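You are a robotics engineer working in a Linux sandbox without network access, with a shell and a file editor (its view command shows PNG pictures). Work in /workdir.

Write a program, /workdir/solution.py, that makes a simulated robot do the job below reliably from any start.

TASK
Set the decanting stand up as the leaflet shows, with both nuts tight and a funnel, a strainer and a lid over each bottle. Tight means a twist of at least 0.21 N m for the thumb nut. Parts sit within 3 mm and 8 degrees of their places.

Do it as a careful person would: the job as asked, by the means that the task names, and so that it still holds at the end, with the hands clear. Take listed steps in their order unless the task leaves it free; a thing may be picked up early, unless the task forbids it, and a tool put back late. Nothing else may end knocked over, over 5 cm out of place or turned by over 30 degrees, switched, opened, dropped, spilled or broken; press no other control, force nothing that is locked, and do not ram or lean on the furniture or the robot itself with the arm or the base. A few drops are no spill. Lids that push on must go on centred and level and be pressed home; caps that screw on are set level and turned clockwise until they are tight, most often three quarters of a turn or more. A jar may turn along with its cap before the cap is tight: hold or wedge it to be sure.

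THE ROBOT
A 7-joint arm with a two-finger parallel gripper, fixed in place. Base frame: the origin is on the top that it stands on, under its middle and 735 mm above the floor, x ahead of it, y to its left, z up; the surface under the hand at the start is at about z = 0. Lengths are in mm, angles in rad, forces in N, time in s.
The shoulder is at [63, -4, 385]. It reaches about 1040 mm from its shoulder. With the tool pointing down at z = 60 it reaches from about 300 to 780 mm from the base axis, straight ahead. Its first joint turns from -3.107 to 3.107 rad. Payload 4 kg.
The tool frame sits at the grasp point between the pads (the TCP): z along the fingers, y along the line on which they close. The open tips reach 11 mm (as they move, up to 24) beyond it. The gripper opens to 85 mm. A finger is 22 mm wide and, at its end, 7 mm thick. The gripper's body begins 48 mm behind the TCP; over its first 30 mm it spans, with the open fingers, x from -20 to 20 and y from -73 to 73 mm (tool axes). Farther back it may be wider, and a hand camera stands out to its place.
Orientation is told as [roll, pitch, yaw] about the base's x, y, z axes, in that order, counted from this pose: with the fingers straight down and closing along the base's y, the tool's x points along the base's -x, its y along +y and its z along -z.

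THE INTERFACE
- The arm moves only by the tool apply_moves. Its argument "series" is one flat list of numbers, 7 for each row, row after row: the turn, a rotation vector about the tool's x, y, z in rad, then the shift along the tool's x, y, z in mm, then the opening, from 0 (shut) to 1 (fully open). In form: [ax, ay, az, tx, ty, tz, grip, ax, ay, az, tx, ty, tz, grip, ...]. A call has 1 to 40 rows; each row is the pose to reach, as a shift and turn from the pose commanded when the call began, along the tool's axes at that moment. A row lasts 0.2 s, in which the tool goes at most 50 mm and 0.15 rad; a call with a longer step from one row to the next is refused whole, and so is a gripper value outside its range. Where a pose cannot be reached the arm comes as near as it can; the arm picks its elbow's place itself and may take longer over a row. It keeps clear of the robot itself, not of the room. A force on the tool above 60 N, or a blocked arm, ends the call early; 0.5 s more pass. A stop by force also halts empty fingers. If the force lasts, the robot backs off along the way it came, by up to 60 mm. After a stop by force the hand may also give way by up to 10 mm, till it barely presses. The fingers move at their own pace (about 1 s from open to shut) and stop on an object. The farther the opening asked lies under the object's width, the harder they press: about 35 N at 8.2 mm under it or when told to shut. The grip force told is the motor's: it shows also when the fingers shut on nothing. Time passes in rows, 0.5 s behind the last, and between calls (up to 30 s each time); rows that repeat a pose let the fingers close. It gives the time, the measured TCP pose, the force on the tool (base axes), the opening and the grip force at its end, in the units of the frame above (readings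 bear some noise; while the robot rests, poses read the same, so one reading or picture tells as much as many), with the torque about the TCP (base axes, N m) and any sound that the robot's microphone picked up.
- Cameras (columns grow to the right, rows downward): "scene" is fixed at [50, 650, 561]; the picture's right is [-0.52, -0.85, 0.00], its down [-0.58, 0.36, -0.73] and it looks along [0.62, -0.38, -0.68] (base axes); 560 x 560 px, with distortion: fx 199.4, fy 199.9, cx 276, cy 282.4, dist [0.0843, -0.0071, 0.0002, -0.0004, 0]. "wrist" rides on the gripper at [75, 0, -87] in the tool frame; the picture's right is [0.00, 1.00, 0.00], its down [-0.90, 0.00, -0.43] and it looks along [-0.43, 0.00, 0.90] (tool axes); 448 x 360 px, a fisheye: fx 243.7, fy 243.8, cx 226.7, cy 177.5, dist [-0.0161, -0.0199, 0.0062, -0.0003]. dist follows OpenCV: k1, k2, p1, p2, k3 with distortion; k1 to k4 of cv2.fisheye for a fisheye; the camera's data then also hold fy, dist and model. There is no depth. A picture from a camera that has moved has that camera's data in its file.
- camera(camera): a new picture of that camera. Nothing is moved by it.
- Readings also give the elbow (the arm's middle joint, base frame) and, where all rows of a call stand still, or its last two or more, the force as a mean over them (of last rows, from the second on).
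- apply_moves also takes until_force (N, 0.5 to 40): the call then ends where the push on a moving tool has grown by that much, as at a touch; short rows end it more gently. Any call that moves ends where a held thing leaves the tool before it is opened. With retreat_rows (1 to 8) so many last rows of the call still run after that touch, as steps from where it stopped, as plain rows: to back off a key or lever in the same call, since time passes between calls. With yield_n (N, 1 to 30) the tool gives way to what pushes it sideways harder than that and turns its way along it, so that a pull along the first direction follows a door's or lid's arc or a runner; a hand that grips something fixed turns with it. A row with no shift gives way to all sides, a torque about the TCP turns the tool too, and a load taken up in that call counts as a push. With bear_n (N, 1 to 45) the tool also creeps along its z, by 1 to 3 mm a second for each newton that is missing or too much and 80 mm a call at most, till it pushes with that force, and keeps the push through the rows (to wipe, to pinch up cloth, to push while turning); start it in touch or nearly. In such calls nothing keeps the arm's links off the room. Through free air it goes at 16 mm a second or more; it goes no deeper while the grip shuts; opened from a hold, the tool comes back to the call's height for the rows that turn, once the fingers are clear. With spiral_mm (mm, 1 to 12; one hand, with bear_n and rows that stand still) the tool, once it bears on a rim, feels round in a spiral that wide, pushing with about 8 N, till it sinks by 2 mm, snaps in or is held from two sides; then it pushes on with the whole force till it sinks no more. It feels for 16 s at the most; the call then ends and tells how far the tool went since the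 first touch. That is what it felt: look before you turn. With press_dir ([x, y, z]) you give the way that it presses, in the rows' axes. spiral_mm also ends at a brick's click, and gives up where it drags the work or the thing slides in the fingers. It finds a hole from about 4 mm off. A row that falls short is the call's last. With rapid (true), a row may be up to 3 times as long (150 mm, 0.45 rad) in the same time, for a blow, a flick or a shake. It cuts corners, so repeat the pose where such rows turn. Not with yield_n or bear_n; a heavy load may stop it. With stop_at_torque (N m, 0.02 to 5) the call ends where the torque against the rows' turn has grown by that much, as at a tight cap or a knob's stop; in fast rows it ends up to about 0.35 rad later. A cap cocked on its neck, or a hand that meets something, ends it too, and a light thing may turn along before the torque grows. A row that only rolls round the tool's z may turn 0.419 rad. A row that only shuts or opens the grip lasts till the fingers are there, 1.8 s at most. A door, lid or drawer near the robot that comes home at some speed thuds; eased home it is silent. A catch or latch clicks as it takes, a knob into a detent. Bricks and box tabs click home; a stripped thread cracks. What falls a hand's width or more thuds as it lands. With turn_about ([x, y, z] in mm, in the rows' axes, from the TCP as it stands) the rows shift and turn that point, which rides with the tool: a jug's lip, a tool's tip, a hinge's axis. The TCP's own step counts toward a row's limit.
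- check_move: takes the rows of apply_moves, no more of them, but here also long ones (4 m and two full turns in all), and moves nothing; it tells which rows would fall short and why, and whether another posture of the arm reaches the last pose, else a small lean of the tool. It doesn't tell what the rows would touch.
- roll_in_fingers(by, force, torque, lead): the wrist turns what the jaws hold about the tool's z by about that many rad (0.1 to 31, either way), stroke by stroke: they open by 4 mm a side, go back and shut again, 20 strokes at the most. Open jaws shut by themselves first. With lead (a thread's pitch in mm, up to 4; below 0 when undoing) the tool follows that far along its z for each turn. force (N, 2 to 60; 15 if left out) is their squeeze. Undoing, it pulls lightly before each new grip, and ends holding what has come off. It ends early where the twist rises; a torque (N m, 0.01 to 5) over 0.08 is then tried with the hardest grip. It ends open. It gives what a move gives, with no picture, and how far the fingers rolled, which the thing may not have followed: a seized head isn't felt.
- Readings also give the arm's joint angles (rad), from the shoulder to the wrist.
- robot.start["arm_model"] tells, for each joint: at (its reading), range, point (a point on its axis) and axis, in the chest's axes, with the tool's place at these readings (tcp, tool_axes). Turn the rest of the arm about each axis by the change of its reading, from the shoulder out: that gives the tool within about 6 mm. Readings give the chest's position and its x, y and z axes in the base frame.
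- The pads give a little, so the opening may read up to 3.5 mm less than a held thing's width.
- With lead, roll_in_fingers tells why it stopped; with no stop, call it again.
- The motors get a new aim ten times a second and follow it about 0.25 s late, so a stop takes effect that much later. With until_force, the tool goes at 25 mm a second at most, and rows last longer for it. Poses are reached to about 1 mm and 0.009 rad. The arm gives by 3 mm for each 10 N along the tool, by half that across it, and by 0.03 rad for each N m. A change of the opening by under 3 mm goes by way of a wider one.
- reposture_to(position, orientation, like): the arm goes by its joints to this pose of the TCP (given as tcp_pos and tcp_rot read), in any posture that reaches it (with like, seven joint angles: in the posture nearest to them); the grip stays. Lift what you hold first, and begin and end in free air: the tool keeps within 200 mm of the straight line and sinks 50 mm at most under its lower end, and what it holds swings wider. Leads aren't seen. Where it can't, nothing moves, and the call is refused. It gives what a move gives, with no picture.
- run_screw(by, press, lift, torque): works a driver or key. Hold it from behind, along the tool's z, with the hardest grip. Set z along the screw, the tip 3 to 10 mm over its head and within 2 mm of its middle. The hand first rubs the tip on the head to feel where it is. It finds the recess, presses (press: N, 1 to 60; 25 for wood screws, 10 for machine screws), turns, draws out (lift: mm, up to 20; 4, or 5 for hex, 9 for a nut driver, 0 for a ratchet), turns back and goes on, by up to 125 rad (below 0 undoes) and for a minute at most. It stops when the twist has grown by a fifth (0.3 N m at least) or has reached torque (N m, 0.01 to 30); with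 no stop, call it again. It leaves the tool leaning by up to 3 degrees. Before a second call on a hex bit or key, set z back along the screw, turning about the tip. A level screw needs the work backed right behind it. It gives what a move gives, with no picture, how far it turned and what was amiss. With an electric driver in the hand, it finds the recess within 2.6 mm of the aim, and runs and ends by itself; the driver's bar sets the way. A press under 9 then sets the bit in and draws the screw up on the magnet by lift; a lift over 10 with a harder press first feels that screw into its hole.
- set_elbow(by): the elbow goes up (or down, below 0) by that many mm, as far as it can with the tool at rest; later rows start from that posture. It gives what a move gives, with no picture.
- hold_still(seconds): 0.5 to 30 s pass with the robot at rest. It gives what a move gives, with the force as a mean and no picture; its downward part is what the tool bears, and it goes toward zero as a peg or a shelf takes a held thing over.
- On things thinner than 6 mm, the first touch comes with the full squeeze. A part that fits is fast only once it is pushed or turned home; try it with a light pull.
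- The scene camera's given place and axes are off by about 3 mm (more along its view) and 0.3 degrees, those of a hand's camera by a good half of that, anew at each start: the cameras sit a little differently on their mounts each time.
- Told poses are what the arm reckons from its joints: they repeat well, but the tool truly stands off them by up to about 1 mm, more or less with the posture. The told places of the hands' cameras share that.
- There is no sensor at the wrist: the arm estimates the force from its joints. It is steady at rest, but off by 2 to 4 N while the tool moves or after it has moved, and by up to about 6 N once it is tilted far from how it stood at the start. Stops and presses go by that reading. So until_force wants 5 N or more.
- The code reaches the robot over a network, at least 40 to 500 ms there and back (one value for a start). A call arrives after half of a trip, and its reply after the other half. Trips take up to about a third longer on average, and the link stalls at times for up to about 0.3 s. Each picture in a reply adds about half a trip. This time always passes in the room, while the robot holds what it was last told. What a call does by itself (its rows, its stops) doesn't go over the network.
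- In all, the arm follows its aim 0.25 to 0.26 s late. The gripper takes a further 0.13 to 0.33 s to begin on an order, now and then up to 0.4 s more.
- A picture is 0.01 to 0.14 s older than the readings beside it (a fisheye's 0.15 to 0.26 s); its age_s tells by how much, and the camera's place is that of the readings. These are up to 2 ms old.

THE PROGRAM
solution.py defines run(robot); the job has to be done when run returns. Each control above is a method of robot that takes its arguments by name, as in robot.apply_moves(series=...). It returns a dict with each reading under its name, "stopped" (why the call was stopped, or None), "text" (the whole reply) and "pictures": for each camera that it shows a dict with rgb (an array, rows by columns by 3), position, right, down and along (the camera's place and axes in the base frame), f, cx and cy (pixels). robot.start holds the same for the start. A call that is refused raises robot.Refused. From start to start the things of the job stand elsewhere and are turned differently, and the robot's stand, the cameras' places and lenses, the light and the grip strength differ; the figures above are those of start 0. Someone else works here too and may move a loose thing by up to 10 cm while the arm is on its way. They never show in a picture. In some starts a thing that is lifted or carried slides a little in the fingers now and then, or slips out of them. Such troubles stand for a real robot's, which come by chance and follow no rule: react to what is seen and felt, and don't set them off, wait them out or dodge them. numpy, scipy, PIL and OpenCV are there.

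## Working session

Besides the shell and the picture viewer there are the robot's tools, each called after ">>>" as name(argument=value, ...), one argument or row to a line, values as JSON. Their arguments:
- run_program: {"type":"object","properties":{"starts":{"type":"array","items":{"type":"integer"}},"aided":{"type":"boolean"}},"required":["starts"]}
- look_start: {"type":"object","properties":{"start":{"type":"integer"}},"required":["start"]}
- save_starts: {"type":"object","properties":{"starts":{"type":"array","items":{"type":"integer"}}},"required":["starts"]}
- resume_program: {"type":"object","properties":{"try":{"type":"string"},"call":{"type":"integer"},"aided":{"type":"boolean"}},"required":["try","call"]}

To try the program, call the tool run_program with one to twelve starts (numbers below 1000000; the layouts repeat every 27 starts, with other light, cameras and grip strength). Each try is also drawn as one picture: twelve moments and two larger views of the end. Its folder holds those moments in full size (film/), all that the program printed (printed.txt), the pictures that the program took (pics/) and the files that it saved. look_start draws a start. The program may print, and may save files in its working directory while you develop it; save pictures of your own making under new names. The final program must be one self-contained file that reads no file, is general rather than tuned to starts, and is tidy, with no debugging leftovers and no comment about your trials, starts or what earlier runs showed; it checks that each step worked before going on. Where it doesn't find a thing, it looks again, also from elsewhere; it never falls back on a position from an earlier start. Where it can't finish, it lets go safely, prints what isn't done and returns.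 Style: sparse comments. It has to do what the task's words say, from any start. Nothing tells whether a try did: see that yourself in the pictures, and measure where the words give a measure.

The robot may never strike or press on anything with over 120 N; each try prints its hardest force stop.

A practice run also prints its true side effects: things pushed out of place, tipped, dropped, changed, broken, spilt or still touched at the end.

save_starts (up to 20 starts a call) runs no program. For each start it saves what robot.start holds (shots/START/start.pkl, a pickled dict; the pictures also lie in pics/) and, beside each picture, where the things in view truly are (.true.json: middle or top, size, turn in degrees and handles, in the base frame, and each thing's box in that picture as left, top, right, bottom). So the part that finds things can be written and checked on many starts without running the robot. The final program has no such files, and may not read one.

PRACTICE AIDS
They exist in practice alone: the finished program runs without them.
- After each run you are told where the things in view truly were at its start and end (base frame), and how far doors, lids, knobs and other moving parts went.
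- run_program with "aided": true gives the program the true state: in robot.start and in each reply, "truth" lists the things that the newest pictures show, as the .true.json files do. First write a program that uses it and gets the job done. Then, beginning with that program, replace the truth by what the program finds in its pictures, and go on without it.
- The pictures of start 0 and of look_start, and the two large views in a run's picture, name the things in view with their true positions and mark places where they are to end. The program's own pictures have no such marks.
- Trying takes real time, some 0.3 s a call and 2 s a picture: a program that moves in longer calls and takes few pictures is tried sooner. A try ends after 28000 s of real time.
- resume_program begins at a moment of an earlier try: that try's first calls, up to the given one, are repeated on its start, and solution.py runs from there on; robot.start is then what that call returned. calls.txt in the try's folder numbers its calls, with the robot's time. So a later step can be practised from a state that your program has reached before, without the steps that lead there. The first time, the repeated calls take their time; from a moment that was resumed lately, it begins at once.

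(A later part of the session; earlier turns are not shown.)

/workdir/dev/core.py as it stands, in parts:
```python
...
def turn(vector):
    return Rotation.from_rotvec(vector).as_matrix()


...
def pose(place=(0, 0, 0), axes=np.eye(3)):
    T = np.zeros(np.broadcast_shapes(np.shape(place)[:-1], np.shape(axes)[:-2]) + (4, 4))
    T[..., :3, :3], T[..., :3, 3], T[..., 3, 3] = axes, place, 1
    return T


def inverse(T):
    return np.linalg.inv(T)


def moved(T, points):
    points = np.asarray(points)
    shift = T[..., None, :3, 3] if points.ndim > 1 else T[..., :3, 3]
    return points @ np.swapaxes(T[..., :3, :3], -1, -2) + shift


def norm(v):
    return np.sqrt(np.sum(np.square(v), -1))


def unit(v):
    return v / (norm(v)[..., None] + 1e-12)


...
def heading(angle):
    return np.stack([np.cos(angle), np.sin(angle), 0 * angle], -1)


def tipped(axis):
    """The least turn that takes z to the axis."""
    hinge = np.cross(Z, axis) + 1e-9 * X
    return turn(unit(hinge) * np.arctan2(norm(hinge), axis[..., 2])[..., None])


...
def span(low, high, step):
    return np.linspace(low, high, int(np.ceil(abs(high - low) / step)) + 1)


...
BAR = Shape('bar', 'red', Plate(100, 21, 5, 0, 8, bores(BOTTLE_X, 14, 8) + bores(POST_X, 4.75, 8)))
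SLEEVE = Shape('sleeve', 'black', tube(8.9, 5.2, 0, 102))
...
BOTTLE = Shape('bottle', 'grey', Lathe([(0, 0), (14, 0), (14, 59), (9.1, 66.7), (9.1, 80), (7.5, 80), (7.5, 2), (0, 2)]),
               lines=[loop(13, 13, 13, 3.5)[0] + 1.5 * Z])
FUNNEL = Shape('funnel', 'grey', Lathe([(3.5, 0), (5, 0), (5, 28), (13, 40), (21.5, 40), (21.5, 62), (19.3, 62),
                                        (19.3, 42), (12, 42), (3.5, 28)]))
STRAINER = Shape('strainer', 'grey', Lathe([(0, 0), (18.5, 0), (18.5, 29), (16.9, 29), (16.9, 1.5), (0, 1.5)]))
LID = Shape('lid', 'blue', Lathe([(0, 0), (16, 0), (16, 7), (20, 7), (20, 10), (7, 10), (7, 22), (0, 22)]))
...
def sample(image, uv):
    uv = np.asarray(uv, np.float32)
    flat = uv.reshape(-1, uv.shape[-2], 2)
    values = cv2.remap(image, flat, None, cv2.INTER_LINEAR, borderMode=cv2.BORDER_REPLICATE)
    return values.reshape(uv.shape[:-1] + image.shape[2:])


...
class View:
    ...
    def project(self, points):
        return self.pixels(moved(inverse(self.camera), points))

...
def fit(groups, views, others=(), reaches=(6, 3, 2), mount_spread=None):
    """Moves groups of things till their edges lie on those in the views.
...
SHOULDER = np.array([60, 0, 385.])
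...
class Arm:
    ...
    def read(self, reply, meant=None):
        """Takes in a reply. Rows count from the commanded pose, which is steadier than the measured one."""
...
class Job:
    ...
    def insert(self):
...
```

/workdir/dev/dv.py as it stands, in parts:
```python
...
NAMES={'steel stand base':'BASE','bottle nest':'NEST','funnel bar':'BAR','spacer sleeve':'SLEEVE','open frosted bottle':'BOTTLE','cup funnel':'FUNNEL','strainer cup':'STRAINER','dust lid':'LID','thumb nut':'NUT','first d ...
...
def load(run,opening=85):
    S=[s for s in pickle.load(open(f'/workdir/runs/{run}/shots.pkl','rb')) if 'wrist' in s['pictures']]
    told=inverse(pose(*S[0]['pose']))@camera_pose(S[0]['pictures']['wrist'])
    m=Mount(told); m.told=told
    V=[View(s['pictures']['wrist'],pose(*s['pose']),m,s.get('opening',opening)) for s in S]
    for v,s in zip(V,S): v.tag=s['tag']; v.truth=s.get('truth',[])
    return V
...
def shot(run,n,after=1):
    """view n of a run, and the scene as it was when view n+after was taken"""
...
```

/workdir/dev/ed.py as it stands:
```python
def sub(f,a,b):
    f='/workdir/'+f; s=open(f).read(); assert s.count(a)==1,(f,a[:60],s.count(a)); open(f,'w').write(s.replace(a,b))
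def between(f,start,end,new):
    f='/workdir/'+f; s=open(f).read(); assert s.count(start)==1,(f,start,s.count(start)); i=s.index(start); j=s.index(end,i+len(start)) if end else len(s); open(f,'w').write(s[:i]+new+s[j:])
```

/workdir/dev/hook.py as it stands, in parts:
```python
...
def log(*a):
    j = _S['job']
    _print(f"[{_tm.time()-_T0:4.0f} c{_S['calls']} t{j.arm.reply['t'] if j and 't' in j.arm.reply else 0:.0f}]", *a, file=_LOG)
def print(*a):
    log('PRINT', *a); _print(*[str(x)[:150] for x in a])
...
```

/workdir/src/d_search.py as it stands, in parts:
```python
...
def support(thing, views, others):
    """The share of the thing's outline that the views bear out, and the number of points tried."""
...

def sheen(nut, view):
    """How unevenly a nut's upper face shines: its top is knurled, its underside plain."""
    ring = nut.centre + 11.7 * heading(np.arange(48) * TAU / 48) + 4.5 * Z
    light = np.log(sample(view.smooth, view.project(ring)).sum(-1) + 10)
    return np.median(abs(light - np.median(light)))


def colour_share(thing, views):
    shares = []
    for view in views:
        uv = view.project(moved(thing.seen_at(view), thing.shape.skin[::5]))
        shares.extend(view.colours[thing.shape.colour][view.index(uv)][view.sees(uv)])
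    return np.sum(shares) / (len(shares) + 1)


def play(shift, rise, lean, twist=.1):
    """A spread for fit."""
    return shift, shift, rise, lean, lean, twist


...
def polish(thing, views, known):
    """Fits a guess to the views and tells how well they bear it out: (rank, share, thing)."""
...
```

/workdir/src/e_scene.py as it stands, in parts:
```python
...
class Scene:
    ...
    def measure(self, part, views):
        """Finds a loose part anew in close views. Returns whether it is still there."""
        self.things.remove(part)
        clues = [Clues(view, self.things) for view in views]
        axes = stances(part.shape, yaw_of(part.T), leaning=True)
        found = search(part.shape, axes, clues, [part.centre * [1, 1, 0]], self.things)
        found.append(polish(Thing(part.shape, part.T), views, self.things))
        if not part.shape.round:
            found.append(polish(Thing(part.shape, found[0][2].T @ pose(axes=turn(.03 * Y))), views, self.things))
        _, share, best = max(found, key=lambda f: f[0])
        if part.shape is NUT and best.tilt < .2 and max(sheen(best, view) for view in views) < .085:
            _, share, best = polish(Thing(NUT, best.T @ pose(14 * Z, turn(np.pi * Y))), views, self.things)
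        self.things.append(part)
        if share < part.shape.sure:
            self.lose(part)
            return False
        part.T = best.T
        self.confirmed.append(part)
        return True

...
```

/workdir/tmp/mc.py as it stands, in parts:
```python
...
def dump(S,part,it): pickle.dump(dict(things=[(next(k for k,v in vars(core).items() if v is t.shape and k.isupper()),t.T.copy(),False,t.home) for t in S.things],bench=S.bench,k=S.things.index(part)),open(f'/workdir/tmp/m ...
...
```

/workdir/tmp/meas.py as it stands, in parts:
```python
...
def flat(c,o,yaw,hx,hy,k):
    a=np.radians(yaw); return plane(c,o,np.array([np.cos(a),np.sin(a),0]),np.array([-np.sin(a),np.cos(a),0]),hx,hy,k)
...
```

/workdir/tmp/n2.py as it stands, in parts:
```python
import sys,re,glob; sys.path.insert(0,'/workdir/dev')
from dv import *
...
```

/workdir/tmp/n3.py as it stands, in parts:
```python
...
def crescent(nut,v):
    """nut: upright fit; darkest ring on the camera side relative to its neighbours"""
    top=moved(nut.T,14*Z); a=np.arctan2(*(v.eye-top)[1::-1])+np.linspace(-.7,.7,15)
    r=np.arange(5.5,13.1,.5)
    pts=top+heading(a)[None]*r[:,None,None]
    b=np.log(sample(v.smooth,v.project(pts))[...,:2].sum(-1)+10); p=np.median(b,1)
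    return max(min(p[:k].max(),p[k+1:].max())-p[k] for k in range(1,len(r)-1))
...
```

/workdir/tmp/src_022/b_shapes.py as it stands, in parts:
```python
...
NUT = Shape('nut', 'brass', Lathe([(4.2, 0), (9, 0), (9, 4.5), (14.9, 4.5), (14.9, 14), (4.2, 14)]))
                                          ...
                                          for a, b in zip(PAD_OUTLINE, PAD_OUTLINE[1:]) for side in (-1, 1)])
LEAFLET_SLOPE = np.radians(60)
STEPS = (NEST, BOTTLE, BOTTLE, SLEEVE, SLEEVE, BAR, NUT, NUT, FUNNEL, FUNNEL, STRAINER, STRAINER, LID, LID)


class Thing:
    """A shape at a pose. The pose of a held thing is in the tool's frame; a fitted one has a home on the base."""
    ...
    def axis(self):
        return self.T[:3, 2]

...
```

```bash
cd /workdir && cat dev/ed.py && cat > tmp/e1.py <<'EOF'
import sys; sys.path.insert(0,'/workdir/dev')
from ed import *
between('d_search.py','def sheen(nut, view):','def colour_share(','''def hub_on_top(nut, views, known):
    """Whether a nut that lies flat is upside down: the side of its hub then shows as a dark crescent."""
    upright, dips = Thing(NUT, pose(nut.centre - 7 * Z)), []
    fit([([upright], play(3, 4, .003))], views, known, (5, 3, 2))
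    top = moved(upright.T, 14 * Z)
    for view in views:
        ways = heading(np.arctan2(*(view.eye - top)[1::-1]) + np.linspace(-.7, .7, 15))
        arcs = sample(view.smooth, view.project(top + span(5.5, 13, .5)[:, None, None] * ways))
        light = np.median(np.log(arcs[..., :2].sum(-1) + 10), 1)
        dips.append(max(min(light[:k].max(), light[k + 1:].max()) - light[k] for k in range(1, len(light) - 1)))
    return np.mean(dips) > .025


''')
sub('e_scene.py','''        if part.shape is NUT and best.tilt < .2 and max(sheen(best, view) for view in views) < .085:
            _, share, best = polish(Thing(NUT, best.T @ pose(14 * Z, turn(np.pi * Y))), views, self.things)
''','''        if part.shape is NUT and abs(best.axis[2]) > .98 and (best.axis[2] > 0) == hub_on_top(best, views, self.things):
            _, share, best = polish(Thing(NUT, best.T @ NUT_TURNED_OVER), views, self.things)
''')
sub('b_shapes.py','LEAFLET_SLOPE = np.radians(60)\n','LEAFLET_SLOPE = np.radians(60)\nNUT_TURNED_OVER = pose(14 * Z, turn(np.pi * Y))\n')
EOF
python3 tmp/e1.py; grep -n "hub_on_top" src/*.py; sed -n 1,200p dev/hook.py
```

```text
def sub(f,a,b):
    f='/workdir/'+f; s=open(f).read(); assert s.count(a)==1,(f,a[:60],s.count(a)); open(f,'w').write(s.replace(a,b))
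def between(f,start,end,new):
    f='/workdir/'+f; s=open(f).read(); assert s.count(start)==1,(f,start,s.count(start)); i=s.index(start); j=s.index(end,i+len(start)) if end else len(s); open(f,'w').write(s[:i]+new+s[j:])
import pickle as _pk, time as _tm, sys as _sys, traceback as _tb, os as _os
np.set_printoptions(precision=1, suppress=True, linewidth=200)
_LOG = open('log.txt', 'a', buffering=1); _T0 = _tm.time(); _S = dict(job=None, n=0, calls=0)
_os.makedirs('v', exist_ok=True)
_print = print
def log(*a):
    j = _S['job']
    _print(f"[{_tm.time()-_T0:4.0f} c{_S['calls']} t{j.arm.reply['t'] if j and 't' in j.arm.reply else 0:.0f}]", *a, file=_LOG)
def print(*a):
    log('PRINT', *a); _print(*[str(x)[:150] for x in a])
def _name(sh): return next(k for k, v in globals().items() if v is sh and k.isupper())
def _state(j): return dict(things=[(_name(t.shape), t.T.copy(), t.held, t.home) for t in j.scene.things], bench=j.scene.bench, mount=j.arm.mount.T, told=_S['told'], tool=j.arm.tool)
def _d(x):
    if isinstance(x, Thing): return f"{x.shape.name}@{x.centre}" + (f"T{np.degrees(x.tilt):.0f}" if x.tilt > .02 and not x.held else '')
    if isinstance(x, Shape): return x.name
    if isinstance(x, Plan): return f'plan{x.cost:.1f}'
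    if isinstance(x, np.ndarray) and x.shape == (4, 4): return f"{x[:3,3]}t{np.degrees(np.arccos(min(abs(x[2,2]),1))):.0f}"
    if isinstance(x, View): return f'v{x.n}'
    if isinstance(x, (list, tuple)): return '' if x and isinstance(x[0], list) else '[' + ' '.join(_d(y) for y in x[:3]) + ('..]' if len(x) > 3 else ']')
    if isinstance(x, float): return f'{x:.2f}'
    return '' if isinstance(x, Heights) or 'generator' in str(x) else str(x)
def _trace(cls, name, after=None):
    f = getattr(cls, name)
    def g(s, *a, **k):
        args = ' '.join(_d(x) for x in a)
        try: r = f(s, *a, **k)
        except Setback as e: log(name, args, 'SETBACK', e); raise
        if name == 'retrace': return r
        log(name, args, '->', _d(r), after(s, *a) if after else ''); return r
    setattr(cls, name, g)
class _Rob:
    def __init__(s, r): s.r, s.start, s.Refused = r, r.start, r.Refused
    def __getattr__(s, k):
        f = getattr(s.r, k)
        def g(**kw):
            _S['calls'] += 1; r = f(**kw)
            if k == 'camera': _S['pic'] = r
            elif k == 'check_move':
                if 'fall short' in r['text']: log('check_move', r['text'][:260].replace('\n', ' '))
            elif k == 'roll_in_fingers': log(k, r.get('fingers rolled'), r['tcp_pos'], r['opening'], r['stopped'], r.get('sound', ''))
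            elif r.get('stopped') and 'as much as was asked' not in r['stopped'] or k != 'apply_moves': log(k, str(r.get('stopped'))[:70], r['tcp_pos'], 'F', r['contact_force'])
            return r
        return g
_look = Arm.look
def _look2(s):
    v = _look(s); v.n = _S['n']; _S['n'] += 1; r = _S['pic']
    _pk.dump(dict(pic=r['pictures']['wrist'], opening=s.opening, truth=r.get('truth'), call=_S['calls'], **_state(_S['job'])), open(f'v/{v.n}.pkl', 'wb')); return v
Arm.look = _look2
_init = Job.__init__
def _init2(s, robot): _init(s, _Rob(robot)); _S['job'] = s; _S['told'] = s.arm.mount.T
Job.__init__ = _init2
_sup = support
def support(*a):
    r = _sup(*a); _S['sup'] = r; return r
_trace(Job, 'survey', lambda s: ' '.join(_d(t) for t in s.scene.things[1:]) + f" mount {s.arm.mount.T[:3,3]} {1000*turn_of(s.arm.mount.T[:3,:3]@_S['told'][:3,:3].T)}")
_trace(Scene, 'survey', lambda s, v: ' '.join(_d(t) for t in s.things[1:]))
_trace(Scene, 'measure', lambda s, p, v: _d(p) + f' {support(p, v, s.things)[0]:.2f}')
_trace(Scene, 'lose'); _trace(Scene, 'track_stand', lambda s, *a: f'{s.stand()[0].T[:3,3]} {np.degrees(yaw_of(s.stand()[0].T)):.1f}')
_trace(Job, 'take', lambda s, *a: f"tool {_d(s.arm.tool)} o{s.arm.opening} lean{np.degrees(np.arccos(-s.grip.T[2,2])) if s.grip else 0:.0f} q{s.arm.joints}")
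_trace(Job, 'weigh_up', lambda s, v: f'{_d(s.arm.load.T)} {support(s.arm.load, [v], s.scene.things)[0]:.2f} ' + ('SLID' if s.held_at is s.arm.load.T else f'{(s.arm.load.T-s.held_at)[:3,3]}'))
_trial = Scene.trial
def _trial2(s, t, *a):
    r = _trial(s, t, *a); _S.setdefault('tr', []).append(f'{r[0]:.2f}{r[2].centre - t.centre}'); return r
Scene.trial = _trial2
_lower = Job.lower
def _lower2(s, t, d):
    g = _lower(s, t, d); _S.setdefault('gaps', []).append(f"{g:.1f}{'' if s.arm.reply['stopped'] else '!'}"); return g
Job.lower = _lower2
_trace(Job, 'feel_in', lambda s, t, d, k: s.arm.load.shape.name + ' ' + ' '.join(_S.pop('gaps')) + f" err {(s.arm.tool-t)[:3,3] @ t[:3,:3]}")
_trace(Scene, 'at_home', lambda s, p, v: _d(p) + ' ' + ' '.join(_S['tr'][-2:])); _trace(Scene, 'find_stand')
for _n in ('set_aside', 'tighten', 'recover', 'install', 'make_room', 'retrace'): _trace(Job, _n)
_trav = Arm.travel
def _trav2(s, target, h, **k):
    try: _trav(s, target, h, **k)
    finally:
        if s.off(target) > 5: log('travel short', _d(target), _d(s.tool), round(s.off(target)), s.joints)
Arm.travel = _trav2
_run = run
def run(robot):
    try: _run(robot)
    except Exception: log(_tb.format_exc()); raise
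    finally:
        import resource; log('END cpu', round(_tm.process_time()), 'MB', resource.getrusage(0).ru_maxrss // 1000)Traceback (most recent call last):
  File "/workdir/tmp/e1.py", line 3, in <module>
    between('d_search.py','def sheen(nut, view):','def colour_share(','''def hub_on_top(nut, views, known):
    ~~~~~~~^^^^^^^^^^^^^^^^^^^^^^^^^^^^^^^^^^^^^^^^^^^^^^^^^^^^^^^^^^^^^^^^^^^^^^^^^^^^^^^^^^^^^^^^^^^^^^^^
        """Whether a nut that lies flat is upside down: the side of its hub then shows as a dark crescent."""
        ^^^^^^^^^^^^^^^^^^^^^^^^^^^^^^^^^^^^^^^^^^^^^^^^^^^^^^^^^^^^^^^^^^^^^^^^^^^^^^^^^^^^^^^^^^^^^^^^^^^^^
    ...<10 lines>...
    
    
    ''')
    ^^^^
  File "/workdir/dev/ed.py", line 4, in between
    f='/workdir/'+f; s=open(f).read(); assert s.count(start)==1,(f,start,s.count(start)); i=s.index(start); j=s.index(end,i+len(start)) if end else len(s); open(f,'w').write(s[:i]+new+s[j:])
                       ~~~~^^^
FileNotFoundError: [Errno 2] No such file or directory: '/workdir/d_search.py'
```

```bash
cd /workdir && cat dev/dv.py dev/build.py dev/mkresume.py dev/resume.py; ls runs | tail -30 | tr '\n' ' '; grep -n -i "nut" runs/024_start84/log.txt | head -60 | cut -c1-200
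```

```text
import pickle,sys,time,json
sys.path.insert(0,'/workdir/dev')
from core import *
np.set_printoptions(precision=2,suppress=True,linewidth=170)
NAMES={'steel stand base':'BASE','bottle nest':'NEST','funnel bar':'BAR','spacer sleeve':'SLEEVE','open frosted bottle':'BOTTLE','cup funnel':'FUNNEL','strainer cup':'STRAINER','dust lid':'LID','thumb nut':'NUT','first decanting stand parts board':'PEG_BOARD','second decanting stand parts board':'TUBE_BOARD'}
import core
def load(run,opening=85):
    S=[s for s in pickle.load(open(f'/workdir/runs/{run}/shots.pkl','rb')) if 'wrist' in s['pictures']]
    told=inverse(pose(*S[0]['pose']))@camera_pose(S[0]['pictures']['wrist'])
    m=Mount(told); m.told=told
    V=[View(s['pictures']['wrist'],pose(*s['pose']),m,s.get('opening',opening)) for s in S]
    for v,s in zip(V,S): v.tag=s['tag']; v.truth=s.get('truth',[])
    return V
def truths(V):
    d={}
    for v in V:
        for t in v.truth: d[(t['name'],tuple(t['centre']))]=t
    return list(d.values())
def things_of(ts):
    out=[]
    for t in ts:
        if t['name'] in NAMES:
            sh=getattr(core,NAMES[t['name']]); c=np.array(t['centre'],float); R=turn(Z*np.radians(t['yaw']))
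            if 'board' in t['name']: c[2]=4
            th=Thing(sh,pose(c-R@sh.centre,R)); th.truth=t; out.append(th)
    return out
def overlay(v,things,k=2,box=None,mask=True,others=None):
    im=cv2.resize(v.rgb[...,::-1],None,fx=k,fy=k,interpolation=cv2.INTER_CUBIC)
    if mask:
        cs,_=cv2.findContours(cv2.resize(v.free.astype('u1'),None,fx=k,fy=k,interpolation=0),cv2.RETR_LIST,cv2.CHAIN_APPROX_NONE); cv2.drawContours(im,cs,-1,(255,0,255),1)
    for t in things:
        if not in_view(t,v): continue
        p,uv,n,w=visible_edges(t,v,things if others is None else others)
        for a in (uv+.5)*k-.5: cv2.circle(im,(int(a[0]*8),int(a[1]*8)),8 if k>2.5 else 4,(0,255,0),-1,cv2.LINE_AA,3)
    if box is not None:
        c=v.project(box[0]); h=box[1]; pad=int(400*k)
        im=cv2.copyMakeBorder(im,pad,pad,pad,pad,0); x,y=(c*k).astype(int)+pad; h=int(h*k); im=im[y-h:y+h,x-h:x+h]
    return im
def sheet(ims,cols,name='a'):
    ims=list(ims)
    while len(ims)%cols: ims.append(ims[0]*0)
    cv2.imwrite(f'/workdir/tmp/{name}.png',np.vstack([np.hstack(ims[i:i+cols]) for i in range(0,len(ims),cols)]))
def shot(run,n,after=1):
    """view n of a run, and the scene as it was when view n+after was taken"""
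    import glob
    d=pickle.load(open(sorted(glob.glob(f"/workdir/runs/{run}*"))[0]+f'/v/{n}.pkl','rb'))
    try: e=pickle.load(open(sorted(glob.glob(f"/workdir/runs/{run}*"))[0]+f'/v/{n+after}.pkl','rb'))
    except Exception: e=d
    m=Mount(e['mount']); m.told=d['told']; v=View(d['pic'],d['tool'] if 'tool' in d else camera_pose(d['pic'])@inverse(d['told']),m,d['opening']); v.truth=d['truth'] or []; v.n=n; v.call=d['call']
    S=Scene(); S.bench=e['bench']; S.things=[Thing(getattr(core,a),T,h,home) for a,T,h,home in e['things']]
    return v,S
def held(S): return next((t for t in S.things if t.held),None)
import glob,sys
src=''.join(open(f).read() for f in sorted(glob.glob('/workdir/src/*.py'))).rstrip('\n')+'\n'
open('/workdir/dev/core.py','w').write(src)
if len(sys.argv)>1:
    extra=''.join('\n\n'+open(f'/workdir/dev/{a}.py').read() for a in sys.argv[1:] if a!='final')
    open('/workdir/solution.py','w').write(src+extra)
print(len(src.splitlines()),'lines')
"""mkresume RUN VIEW PARTS: solution.py that goes on from just before that view"""
import sys,pickle,base64,glob,subprocess
run,n,parts=sys.argv[1:4]
e=pickle.load(open(glob.glob(f'/workdir/runs/{run}*')[0]+f'/v/{n}.pkl','rb'))
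st=dict(bench=e['bench'].tolist(),mount=e['mount'].tolist(),things=[(a,T.tolist(),h,None if o is None else o.tolist()) for a,T,h,o in e['things']])
subprocess.run(['python3','/workdir/dev/build.py','hook','resume'])
open('/workdir/solution.py','a').write(f"_PARTS = {parts}\n_STATE = {base64.b64encode(pickle.dumps(st))!r}\n")
print('call',e['call'])

import base64 as _b64
def _restore(job):
    e = _pk.loads(_b64.b64decode(_STATE)); S = job.scene
    S.bench = e['bench']; S.things = [Thing(globals()[a], np.array(T), h, None if home is None else np.array(home)) for a, T, h, home in e['things']]
    S.bench = np.array(S.bench); S.confirmed = list(S.things); job.arm.mount.T = np.array(e['mount'])
    job.tight = [t for t in S.all(NUT) if t.home is not None]
Job.survey = _restore
_ainit = Arm.__init__
def _ainit2(s, robot):
    robot.start = robot.camera(camera='wrist') | robot.hold_still(seconds=.5) | {'pictures': robot.r.camera(camera='wrist')['pictures']}; _ainit(s, robot)
Arm.__init__ = _ainit2
_rem = Job.remaining
def _adv(s, f=Job.advance):
    n = len(s.remaining()); f(s)
    if len(s.remaining()) < n:
        _S['done'] = _S.get('done', 0) + 1
        if _S['done'] >= _PARTS: s.remaining = lambda: []; s.final_check = lambda: None
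Job.advance = _adv
021_start36 021_start40 021_start41 021_start42 021_start43 021_start47 021_start51 022_start54 022_start55 022_start57 022_start58 022_start65 022_start72 022_start73 022_start75 022_start76 022_start77 022_start79 023_start76 024_start100 024_start102 024_start104 024_start106 024_start81 024_start82 024_start84 024_start92 024_start93 024_start95 024_start99 1:[ 224 c29 t40] survey [v0 v1 v2..] -> None leaflet@[668.2  51.2  42.9]T61 board@[ 654.8 -186.4   24.4] board@[294.5 174.2  11.1] nest@[270.4  86.9  16. ] lid@[ 690.9 -419.8   11. ] nut@[414.7 343.2 
2:[ 270 c37 t90] survey  -> None leaflet@[668.2  51.2  42.9]T61 board@[ 655.4 -186.7   24.5] board@[294.5 174.2  11.1] nest@[269.8  86.3  16. ] lid@[ 690.4 -419.9   11. ] nut@[414.7 343.2   7. ] lid@[
57:[ 618 c197 t338] measure nut@[294.2 -42.6   7. ] [v57 v58] -> True nut@[294.4 -42.7   6.9] 0.80
58:[ 629 c205 t350] take nut@[294.4 -42.7   6.9] [v57 v58] plan2.2 -> None tool [295.9 -46.1  51.8]t11 o30.0 lean11 q[-0.611, 0.867, -0.271, 2.443, -0.792, -0.063, -0.187]
60:[ 632 c207 t353] install nut SETBACK the nut slipped out of the fingers
61:[ 632 c207 t353] PRINT Setback: the nut slipped out of the fingers
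62:[ 632 c207 t353] lose nut@[ 0.1  0.  20.3] [411.8  48.5 194.4] -> None 
64:[ 652 c217 t371] measure nut@[432.2 140.   13.2]T43 [v62 v63] -> True nut@[432.9 139.   12. ]T44 0.49
65:[ 663 c221 t375] measure nut@[432.9 139.   12. ]T44 [v64 v65] -> True nut@[436.2 135.9  13.1]T50 0.52
67:[ 678 c230 t392] take nut@[436.2 135.9  13.1]T50 [v64 v65] plan5.9 -> None tool [446.4 131.2  59.7]t20 o29.6 lean45 q[0.209, 0.995, -0.208, 1.611, 0.236, 0.908, 1.51]
72:[ 706 c239 t408] feel_in [420.4  45.8 159.3]t56 8 3 -> True nut 8.7 1.6 err [-0.1  1.1 -2.7]
74:[ 717 c246 t417] at_home nut@[409.9  51.9 138. ] [v69 v70] -> True nut@[410.   51.8 138. ] 0.66[ 0.1 -0.1  0.2] 0.69[ 0.3 -0.   1.5]
75:[ 717 c246 t417] install nut -> None 
84:[1076 c267 t651] at_home nut@[409.6  51.9 131. ] [v72 v73] -> True nut@[409.7  51.9 131. ] 0.73[ 0.  -0.   0.1] 0.72[ 0.1 -0.   0.7]
85:[1076 c267 t651] tighten nut@[410.   51.8 138. ] -> None 
86:[1086 c271 t658] measure nut@[414.7 343.2   7. ] [v74 v75] -> True nut@[414.8 342.9   7.1] 0.73
87:[1101 c279 t673] take nut@[414.8 342.9   7.1] [v74 v75] plan2.6 -> None tool [413.3 347.3  52.7]t11 o29.6 lean11 q[0.812, 0.988, -0.115, 1.576, 0.412, 0.723, 0.712]
90:[1109 c281 t679] install nut SETBACK the nut slipped out of the fingers
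91:[1109 c281 t679] PRINT Setback: the nut slipped out of the fingers
92:[1109 c281 t679] lose nut@[ 0.4  0.  20.7] [517.4 -65.6 218.1] -> None 
94:[1130 c291 t699] measure nut@[588.   -4.5   7. ] [v79 v80] -> True nut@[588.4  -0.7   6.7] 0.55
95:[1141 c299 t710] take nut@[588.4  -0.7   6.7] [v79 v80] plan1.0 -> None tool [589.4  -0.4  50.7]t0 o30.0 lean0 q[0.099, 0.984, 0.175, 1.555, -0.251, 0.625, 0.208]
100:[1157 c307 t721] feel_in [520.7 -68.9 161.8]t3 8 3 -> True nut 1.6 err [ 0.3  0.4 -1.6]
102:[1167 c314 t729] at_home nut@[520.1 -69.1 138. ] [v84 v85] -> False nut@[520.4 -69.3 127.9] 0.46[ 0.8 -0.3 -0.1] 0.69[  0.3  -0.2 -10.1]
104:[1174 c318 t736] at_home nut@[520.4 -69.3 138. ] [v86 v87] -> False nut@[520.5 -69.6 128.1] 0.49[-0.  -0.6 -0.1] 0.71[ 0.1 -0.4 -9.9]
105:[1174 c318 t736] install nut SETBACK the nut is not seated
106:[1174 c318 t736] PRINT Setback: the nut is not seated
108:[1182 c325 t745] measure nut@[520.5 -69.6 128.1] [v88 v89] -> True nut@[520.  -69.2 126.7]T3 0.71
109:[1193 c333 t756] take nut@[520.  -69.2 126.7]T3 [v88 v89] plan1.9 -> None tool [521.2 -69.3 174.7]t3 o29.2 lean0 q[-0.002, 0.682, 0.229, 1.712, -0.194, 0.813, 0.19]
112:[1201 c338 t764] feel_in [519.5 -69.  161. ]t0 8 3 -> True nut -8.5! err [0.4 0.1 8.5]
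114:[1211 c345 t772] at_home nut@[520.2 -68.9 138. ] [v92 v93] -> False nut@[520.4 -69.3 127.7] 0.45[ 0.7 -0.4 -0.1] 0.69[  0.2  -0.4 -10.3]
116:[1221 c349 t779] at_home nut@[520.3 -68.9 138. ] [v94 v95] -> False nut@[520.3 -69.2 127.9] 0.49[ 0.  -0.7 -0.1] 0.71[  0.   -0.3 -10.1]
117:[1221 c349 t779] install nut SETBACK the nut is not seated
118:[1221 c349 t779] PRINT Setback: the nut is not seated
120:[1233 c356 t788] measure nut@[520.3 -69.2 127.9] [v96 v97] -> True nut@[520.3 -69.3 127.4]T2 0.71
121:[1249 c364 t800] take nut@[520.3 -69.3 127.4]T2 [v96 v97] plan1.9 -> None tool [521.5 -69.6 175.5]t1 o27.6 lean0 q[-0.023, 0.67, 0.199, 1.731, -0.173, 0.782, 0.173]
124:[1266 c369 t809] feel_in [520.1 -68.9 161.3]t0 8 3 -> True nut -8.3! err [0.5 0.1 8.3]
126:[1279 c376 t818] at_home nut@[520.5 -68.5 138. ] [v100 v101] -> False nut@[520.5 -68.6 128.1] 0.47[ 0.3 -0.3 -0.1] 0.72[ 0.  -0.1 -9.9]
128:[1288 c380 t824] at_home nut@[520.5 -69.1 138. ] [v102 v103] -> False nut@[520.1 -69.1 127.6] 0.50[-0.5 -0.3 -0.2] 0.71[ -0.4  -0.  -10.4]
129:[1288 c380 t824] install nut SETBACK the nut is not seated
130:[1288 c380 t824] PRINT Setback: the nut is not seated
132:[1300 c387 t834] measure nut@[520.1 -69.1 127.6] [v104 v105] -> True nut@[519.9 -68.8 126.7]T2 0.72
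133:[1315 c395 t845] take nut@[519.9 -68.8 126.7]T2 [v104 v105] plan1.9 -> None tool [520.9 -69.4 175.2]t2 o27.9 lean0 q[-0.042, 0.672, 0.176, 1.724, -0.161, 0.792, 0.166]
136:[1332 c400 t854] feel_in [519.8 -68.8 161.5]t0 8 3 -> True nut -8.3! err [-0.   0.   8.3]
138:[1346 c407 t862] at_home nut@[520.1 -68.9 138. ] [v108 v109] -> False nut@[520.3 -69.  128.2] 0.47[ 0.5 -0.2 -0.1] 0.73[ 0.3 -0.1 -9.8]
140:[1356 c411 t868] at_home nut@[520.6 -68.8 138. ] [v110 v111] -> False nut@[520.4 -68.8 127.2] 0.49[-0.4 -0.4 -0.2] 0.72[ -0.2  -0.  -10.8]
141:[1356 c411 t868] install nut SETBACK the nut is not seated
142:[1356 c411 t868] PRINT Setback: the nut is not seated
144:[1370 c418 t878] measure nut@[520.4 -68.8 127.2] [v112 v113] -> True nut@[520.  -68.7 126.9]T2 0.72
145:[1387 c426 t889] take nut@[520.  -68.7 126.9]T2 [v112 v113] plan1.9 -> None tool [520.1 -69.3 175.3]t1 o30.0 lean0 q[-0.061, 0.667, 0.15, 1.735, -0.143, 0.777, 0.15]
148:[1403 c431 t898] feel_in [520.2 -69.  161.3]t0 8 3 -> True nut -8.3! err [0.2 0.2 8.3]
150:[1417 c438 t907] at_home nut@[520.2 -68.9 138. ] [v116 v117] -> False nut@[520.6 -69.  127.1] 0.45[ 0.8 -0.3 -0.1] 0.71[  0.4  -0.1 -10.9]
152:[1427 c442 t913] at_home nut@[520.4 -69.2 138. ] [v118 v119] -> False nut@[520.4 -69.6 128.1] 0.50[-0.1 -0.5 -0.1] 0.71[-0.1 -0.4 -9.9]
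153:[1427 c442 t913] install nut SETBACK the nut is not seated
154:[1427 c442 t913] PRINT Setback: the nut is not seated
156:[1442 c449 t923] measure nut@[520.4 -69.6 128.1] [v120 v121] -> True nut@[520.1 -69.3 127.2]T4 0.71
157:[1460 c457 t934] take nut@[520.1 -69.3 127.2]T4 [v120 v121] plan1.9 -> None tool [521.4 -68.7 174.9]t3 o29.6 lean0 q[-0.061, 0.684, 0.12, 1.695, -0.079, 0.824, 0.082]
160:[1476 c462 t941] feel_in [520.  -68.8 161.4]t0 8 3 -> True nut -8.4! err [0.  0.4 8.4]
162:[1491 c469 t950] at_home nut@[520.  -68.6 138. ] [v124 v125] -> False nut@[520.3 -69.1 127.8]T2 0.45[ 0.9 -0.3 -0.1] 0.69[  0.3  -0.4 -10.2]
164:[1502 c473 t956] at_home nut@[520.4 -68.9 138. ] [v126 v127] -> False nut@[520.4 -69.1 127.1] 0.48[-0.2 -0.6 -0.2] 0.72[ -0.1  -0.2 -10.9]
```

```bash
cd /workdir && cat > tmp/e1.py <<'EOF'
import sys; sys.path.insert(0,'/workdir/dev')
from ed import *
between('src/d_search.py','def sheen(nut, view):','def colour_share(','''def right_way_up(nut, views, known):
    """The pose of a nut that lies flat. Where it is upside down, the side of its hub shows as a dark crescent."""
    upright, dips = Thing(NUT, pose(nut.centre - 7 * Z, tipped(nut.axis * np.sign(nut.axis[2])))), []
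    fit([([upright], play(3, 4, .003))], views, known, (5, 3, 2))
    top = moved(upright.T, 14 * Z)
    for view in views:
        ways = heading(np.arctan2(*(view.eye - top)[1::-1]) + np.linspace(-.7, .7, 15))
        arcs = sample(view.smooth, view.project(top + span(5.5, 13, .5)[:, None, None] * ways))
        light = np.median(np.log(arcs[..., :2].sum(-1) + 10), 1)
        dips.append(max(min(light[:k].max(), light[k + 1:].max()) - light[k] for k in range(1, len(light) - 1)))
    return upright.T @ pose(18.5 * Z, turn(np.pi * Y)) if np.mean(dips) > .025 else upright.T


''')
sub('src/e_scene.py','''        if part.shape is NUT and best.tilt < .2 and max(sheen(best, view) for view in views) < .085:
            _, share, best = polish(Thing(NUT, best.T @ pose(14 * Z, turn(np.pi * Y))), views, self.things)
''','''        if part.shape is NUT and abs(best.axis[2]) > .98:
            _, share, best = polish(Thing(NUT, right_way_up(best, views, self.things)), views, self.things)
''')
EOF
python3 tmp/e1.py; python3 dev/build.py; cat > tmp/n4.py <<'EOF'
import sys; sys.path.insert(0,'/workdir/dev')
from dv import *
ok=0;n_=0
for run,n,c,down in pickle.load(open('/workdir/tmp/nuts.pkl','rb')):
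    V=[shot(run,n+k)[0] for k in (0,1)]; S=shot(run,n)[1]
    near=[t for t in S.things if t.shape is NUT and norm(t.centre-c)<30]
    part=near[0] if near else Thing(NUT,pose(c-7*Z))
    if not near: S.things.append(part)
    r=S.measure(part,V); n_+=1
    good=r and (part.tilt>3)==down and (part.tilt<.1 or part.tilt>3)
    ok+=good
    if not good or down: print(run,n,down,r,c,part.centre,round(np.degrees(part.tilt)),round(support(part,V,S.things)[0],2))
print(ok,n_)
EOF
OPENBLAS_NUM_THREADS=1 python3 tmp/n4.py
```

```text
1774 lines
022_start57 79 True True [164.3 -56.2   6.9] [164.64 -54.56   7.47] 178 0.61
022_start57 84 True True [155.5 -42.9   6.9] [155.5  -42.85   6.91] 0 0.65
022_start57 87 True True [155.1 -40.5   7.6] [155.23 -40.36   7.9 ] 176 0.68
022_start57 92 True True [311.1 405.1   6.7] [311.27 404.85   7.84] 175 0.62
022_start57 101 True True [520.  -68.5 127. ] [519.94 -69.06 129.87] 175 0.63
022_start57 109 True True [519.7 -68.9 127.3] [519.93 -69.41 131.15] 174 0.63
022_start65 70 True True [ 27.8 395.4  15.4] [ 27.77 395.44  15.42] 178 0.66
022_start65 72 True True [ 27.9 395.3  15.5] [ 27.91 395.35  15.55] 177 0.64
022_start65 74 True True [ 27.9 395.6  15.5] [ 27.92 395.57  15.44] 178 0.64
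022_start76 105 True True [255.  330.    7.2] [254.94 329.99   7.18] 178 0.65
022_start76 111 True True [253.  328.5   7. ] [252.98 328.51   6.94] 180 0.68
022_start76 118 True True [254.2 336.3   6.8] [254.23 336.33   6.86] 180 0.66
022_start76 139 True True [-87.9 455.2   7.2] [-87.88 455.16   7.43] 178 0.67
022_start77 104 True True [247.3 251.7  20.5] [247.2  251.79  20.15] 179 0.68
022_start77 106 True True [247.8 251.7  21.1] [247.93 251.61  21.32] 178 0.72
024_start84 79 True True [588.4  -0.7   6.7] [588.24  -0.14   7.08] 178 0.65
024_start84 88 True True [520.  -69.2 126.7] [520.09 -69.23 130.38] 177 0.65
024_start84 96 True True [520.3 -69.3 127.4] [520.31 -69.26 131.35] 176 0.65
024_start84 104 True True [519.9 -68.8 126.7] [519.89 -68.8  130.55] 178 0.64
87 88
```

```bash
cd /workdir && cat > tmp/tol.py <<'EOF'
import sys,glob,re; sys.path.insert(0,'/workdir/dev')
from dv import *
NOM={'bottle nest':0,'funnel bar':0,'spacer sleeve':82,'thumb nut':82,'open frosted bottle':31,'cup funnel':31,'strainer cup':31,'dust lid':31}
ZZ={'bottle nest':18,'funnel bar':120,'spacer sleeve':65,'thumb nut':131,'open frosted bottle':54,'cup funnel':115,'strainer cup':141,'dust lid':160}
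A=collections.defaultdict(list)
for r in sorted(sum((glob.glob(f'/workdir/runs/{p}*') for p in sys.argv[1:]),[])):
    n=len(glob.glob(r+'/v/*.pkl'))
    if 'stand is set up' not in open(r+'/log.txt').read(): continue
    last={}
    for k in range(n-1,n-5,-1):
        e=pickle.load(open(f'{r}/v/{k}.pkl','rb'))
        for t in e['truth'] or []:
            last.setdefault((t['name'],tuple(np.round(np.array(t['centre'])/20))),t)
    base=[t for t in last.values() if t['name']=='steel stand base']
    if not base: continue
    b=base[0]; T=pose([*b['centre'][:2],0],turn(Z*np.radians(b['yaw']))); out=unit(T[:3,3]-SHOULDER*[1,1,0]); o=out@T[:3,:3]
    row=[]
    for t in sorted(last.values(),key=lambda t:t['centre'][2]):
        if t['name'] in NOM:
            c=moved(inverse(T),t['centre']); d=c-[np.sign(c[0])*NOM[t['name']],0,ZZ[t['name']]]
            if norm(d)<10:
                w=d@T[:3,:3].T; A[t['name']].append([w@out,w@np.cross(Z,out),d[0]*np.sign(c[0]),d[1],d[2],norm(d[:2])]); row.append(f"{t['name'].split()[-1][:3]}{norm(d[:2]):.1f}")
    print(r[-12:],' '.join(row))
for k,v in A.items():
    v=np.array(v); print(k.ljust(20),len(v),'mean',v.mean(0),'sd',v.std(0),'max',v[:,-1].max().round(1))
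print(b)
EOF
OPENBLAS_NUM_THREADS=1 python3 tmp/tol.py 020 021 024
```

```text
/020_start10 nes1.0 bot1.2 bot0.9 sle1.0 sle1.1 fun1.3 fun1.9 bar1.0 nut1.1 nut0.1 cup1.3 cup1.1 lid1.1 lid0.4
/020_start17 nes1.0 bot2.0 bot1.3 sle1.1 sle1.5 fun0.8 fun1.3 bar0.0 nut0.3 nut0.3 cup1.7 cup1.3 lid2.3 lid2.1
/020_start26 nes1.0 bot1.5 bot0.9 sle1.0 sle1.0 fun1.5 fun1.6 bar1.0 nut0.0 nut0.0 cup1.6 cup1.5 lid1.6 lid1.5
s/020_start5 nes1.0 bot0.3 bot1.9 sle0.7 sle1.2 fun0.3 fun0.3 bar0.0 nut0.7 nut1.2 cup0.3 cup0.3 lid0.3 lid0.3
s/020_start8 nes0.0 bot1.0 bot0.6 sle1.1 sle0.3 fun1.9 fun1.7 bar1.4 nut0.7 nut0.3 cup1.9 cup2.0 lid1.0 lid2.6
/021_start29 nes1.0 bot0.0 bot0.0 sle1.0 sle1.0 fun0.0 fun1.0 bar1.0 nut0.0 nut0.0 cup2.0 cup1.0 lid1.0 lid1.0
/021_start33 nes1.0 bot1.2 bot1.0 sle0.5 sle0.5 fun1.8 fun0.5 bar1.0 nut0.5 nut0.5 cup1.8 cup0.5 lid0.5 lid1.8
/021_start34 nes0.0 bot1.4 bot1.0 sle0.0 sle1.0 fun0.0 fun1.0 bar0.0 nut1.0 nut1.0 cup1.4 cup1.4 lid1.0 lid1.0
/021_start36 nes0.0 bot1.1 bot1.0 sle0.1 sle1.3 fun0.9 fun1.1 bar0.0 nut0.9 nut1.0 cup1.1 cup0.1 lid0.1 lid1.0
/021_start40 nes0.0 bot0.8 bot0.7 sle1.2 sle0.7 fun0.7 fun1.6 bar0.0 nut0.7 nut0.7 cup1.6 cup1.5 lid2.2 lid2.1
/021_start42 nes1.4 bot1.7 bot1.9 sle0.9 sle0.3 fun1.0 fun1.2 bar1.0 nut0.3 nut0.3 cup2.4 cup1.9 lid1.9 lid2.4
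/021_start43 nes1.4 bot2.4 bot0.8 sle1.8 sle0.6 fun1.0 fun1.3 bar1.0 nut0.6 nut1.1 cup0.8 cup1.3 lid0.8 lid2.1
/021_start47 nes1.4 bot1.8 bot1.1 sle0.6 sle0.6 fun1.1 fun1.8 bar1.0 nut0.6 nut0.6 cup1.5 cup1.1 lid1.5 lid1.1
/021_start51 nes1.0 bot2.1 bot0.8 sle0.6 sle0.6 fun0.8 fun1.4 bar1.4 nut0.6 nut0.6 cup2.3 cup1.8 lid2.3 lid1.8
024_start100 nes1.0 bot1.0 bot1.0 sle1.0 sle0.1 fun1.5 fun1.4 bar1.0 nut0.1 nut0.1 cup1.5 cup2.2 lid1.5 lid2.8
024_start102 nes1.0 bot1.7 bot1.5 sle0.5 sle0.6 fun1.5 fun2.1 bar1.0 nut0.5 nut0.5 cup1.5 cup1.7 lid0.8 lid1.8
024_start104 nes0.0 bot1.0 bot1.4 sle1.0 sle1.0 fun0.0 fun1.0 bar1.0 nut0.0 nut0.0 cup0.0 cup1.4 lid1.4 lid1.4
024_start106 nes1.4 bot1.4 bot0.0 sle1.0 sle1.0 fun1.4 fun1.4 bar1.0 nut0.0 nut1.0 cup1.0 cup1.4 lid1.0 lid1.4
/024_start81 nes0.0 bot0.6 bot0.6 sle1.5 sle1.0 fun0.6 fun0.6 bar0.0 nut0.0 nut0.0 cup1.5 cup0.6 lid2.0 lid1.5
/024_start82 nes1.4 bot1.6 bot1.2 sle0.8 sle1.4 fun1.6 fun2.1 bar1.4 nut0.8 nut0.7 cup1.2 cup2.4 lid1.2 lid2.4
/024_start92 nes0.0 bot0.7 bot1.7 sle0.8 sle0.8 fun0.7 fun0.8 bar0.0 nut0.8 nut1.1 cup0.7 cup0.8 lid0.6 lid0.6
/024_start93 nes1.0 bot1.1 bot1.1 sle1.1 sle0.4 fun2.1 fun1.1 bar1.0 nut0.4 nut1.4 cup1.1 cup2.1 lid2.1 lid2.1
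/024_start95 nes1.4 bot1.7 bot1.2 sle0.9 sle1.3 fun0.4 fun0.6 bar0.0 nut0.3 nut1.3 cup0.4 cup1.9 lid2.8 lid1.0
/024_start99 nes0.0 bot0.9 bot1.0 sle0.1 sle0.1 fun0.1 fun1.4 bar0.0 nut1.1 nut0.1 cup0.1 cup0.9 lid1.0 lid0.9
bottle nest          24 mean [ 0.65 -0.1   0.56  0.06  0.    0.77] sd [0.54 0.43 0.43 0.64 0.   0.57] max 1.4
open frosted bottle  48 mean [ 0.92 -0.15 -0.11  0.02  0.    1.14] sd [0.65 0.53 0.8  0.97 0.   0.53] max 2.4
spacer sleeve        48 mean [ 0.19 -0.02 -0.15 -0.03  0.    0.83] sd [0.62 0.64 0.58 0.69 0.   0.39] max 1.8
cup funnel           48 mean [ 0.88 -0.01  0.01  0.06  0.    1.11] sd [0.65 0.59 0.9  0.86 0.   0.57] max 2.1
funnel bar           24 mean [ 0.42 -0.24  0.43 -0.14  0.    0.68] sd [0.51 0.51 0.44 0.6  0.   0.54] max 1.4
thumb nut            48 mean [ 0.   -0.    0.02 -0.06  0.    0.55] sd [0.53 0.42 0.32 0.59 0.   0.4 ] max 1.4
strainer cup         48 mean [0.91 0.04 0.   0.08 0.   1.31] sd [0.71 0.87 1.03 1.02 0.   0.62] max 2.4
dust lid             48 mean [0.83 0.03 0.2  0.05 0.   1.44] sd [0.94 0.98 1.13 1.11 0.   0.69] max 2.8
{'name': 'steel stand base', 'centre': [337.0, 328.0, 70.0], 'size': [200.0, 90.0, 139.0], 'yaw': 2.0, 'tilt': 0, 'foot_top_z': [0.0, 139.0]}
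```

```bash
cd /workdir && cat > tmp/tol2.py <<'EOF'
import sys,glob,re; sys.path.insert(0,'/workdir/dev')
from dv import *
RN={v:k for k,v in NAMES.items()}
rows=[]
for r in sorted(sum((glob.glob(f'/workdir/runs/{p}*') for p in sys.argv[1:]),[])):
    n=len(glob.glob(r+'/v/*.pkl'))
    E=[]
    for k in range(n):
        e=pickle.load(open(f'{r}/v/{k}.pkl','rb')); e.pop('pic'); E.append(e)
    for k in range(n-4):
        h=[t for t in E[k]['things'] if t[2]]
        if not h or any(t[2] for t in E[k+1]['things']): continue
        name=h[0][0]; c0=moved(E[k]['tool']@h[0][1],[0,0,0])
        def near(e):
            c=[t for t in e['things'] if t[0]==name and t[3] is not None and norm((t[1][:3,3]-c0)[:2])<6]
            return c[0] if c else None
        def base(e): return next(t[1] for t in e['things'] if t[0]=='BASE')
        a,b=near(E[k+1]),near(E[k+3])
        if a is None or b is None: continue
        tr=[t for t in (E[k+2]['truth'] or []) if t['name']==RN[name] and norm((t['centre']-c0)[:2])<7]; tb=[t for t in E[k+2]['truth'] or [] if t['name']==RN['BASE']]
        if not tr or not tb: continue
        B=base(E[k+3]); Tb=pose([*tb[0]['centre'][:2],0],turn(Z*np.radians(tb[0]['yaw'])))
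        if Tb[:3,0]@B[:3,0]<0: Tb=Tb@pose(axes=turn(np.pi*Z))
        aimed=(inverse(base(E[k+1]))@a[1])[:3,3]-a[3][:3,3]; seen=(inverse(B)@b[1])[:3,3]-a[3][:3,3]; true=moved(inverse(Tb),tr[0]['centre'])-a[3][:3,3]
        tool=E[k]['tool']; tx=unit(tool[:3,0]*[1,1,0])@B[:3,:3]; out=unit((B[:3,3]-SHOULDER)*[1,1,0])@B[:3,:3]
        rows.append((r[-3:],name,aimed[:2],seen[:2],true[:2],tx[:2],out[:2],np.arccos(-tool[2,2])))
pickle.dump(rows,open('/workdir/tmp/tol2.pkl','wb'))
EOF
OPENBLAS_NUM_THREADS=1 python3 tmp/tol2.py 020 021 024; cat > tmp/tol3.py <<'EOF'
import pickle,numpy as np
np.set_printoptions(precision=2,suppress=True,linewidth=200)
R=pickle.load(open('/workdir/tmp/tol2.pkl','rb'))
def fr(v,d): return np.c_[(v*d).sum(1),d[:,0]*v[:,1]-d[:,1]*v[:,0]]
for n in 'NEST BOTTLE SLEEVE BAR NUT FUNNEL STRAINER LID'.split():
    a,s,t,tx,o,l=[np.array(c) for c in list(zip(*[r for r in R if r[1]==n]))[2:]]
    print(n.ljust(9),len(a),'true-aimed: tool',fr(t-a,tx).mean(0),fr(t-a,tx).std(0),'out',fr(t-a,o).mean(0),'| seen-aimed tool',fr(s-a,tx).mean(0),fr(s-a,tx).std(0),'out',fr(s-a,o).mean(0),'| true-seen out',fr(t-s,o).mean(0),fr(t-s,o).std(0),'cos',(tx*o).sum(1).mean().round(2),'lean',l.mean().round(2))
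EOF
python3 tmp/tol3.py
```

```text
NEST      29 true-aimed: tool [ 0.28 -0.26] [0.57 0.46] out [ 0.38 -0.12] | seen-aimed tool [ 0.28 -0.17] [0.18 0.22] out [ 0.35 -0.06] | true-seen out [ 0.03 -0.07] [0.47 0.35] cos 0.7 lean 0.08
BOTTLE    56 true-aimed: tool [ 0.11 -0.21] [0.58 0.58] out [ 0.01 -0.13] | seen-aimed tool [ 0.24 -0.09] [0.4  0.32] out [ 0.23 -0.03] | true-seen out [-0.22 -0.1 ] [0.45 0.4 ] cos 0.86 lean 0.16
SLEEVE    54 true-aimed: tool [0.17 0.02] [0.64 0.54] out [ 0.06 -0.  ] | seen-aimed tool [ 0.11 -0.06] [0.26 0.24] out [ 0.16 -0.09] | true-seen out [-0.1   0.09] [0.55 0.53] cos 0.82 lean 0.01
BAR       27 true-aimed: tool [ 0.08 -0.07] [0.53 0.54] out [ 0.23 -0.15] | seen-aimed tool [ 0.1  -0.02] [0.16 0.17] out [ 0.13 -0.01] | true-seen out [ 0.1  -0.14] [0.43 0.46] cos 0.73 lean 0.05
NUT       59 true-aimed: tool [0.07 0.04] [0.63 0.49] out [0.05 0.07] | seen-aimed tool [ 0.14 -0.09] [0.28 0.29] out [ 0.28 -0.07] | true-seen out [-0.23  0.14] [0.72 0.55] cos 0.73 lean 0.1
FUNNEL    52 true-aimed: tool [ 0.26 -0.02] [0.53 0.44] out [ 0.23 -0.03] | seen-aimed tool [0.22 0.03] [0.23 0.23] out [ 0.25 -0.01] | true-seen out [-0.02 -0.02] [0.48 0.38] cos 0.88 lean 0.16
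STRAINER  50 true-aimed: tool [0.35 0.1 ] [0.66 0.62] out [0.27 0.12] | seen-aimed tool [ 0.15 -0.41] [0.46 0.52] out [ 0.14 -0.44] | true-seen out [0.13 0.56] [0.71 0.72] cos 0.94 lean 0.0
LID       49 true-aimed: tool [0.01 0.08] [0.76 0.53] out [0.01 0.06] | seen-aimed tool [-0.06  0.08] [0.46 0.3 ] out [-0.04  0.07] | true-seen out [ 0.05 -0.01] [0.55 0.44] cos 0.92 lean 0.12
```

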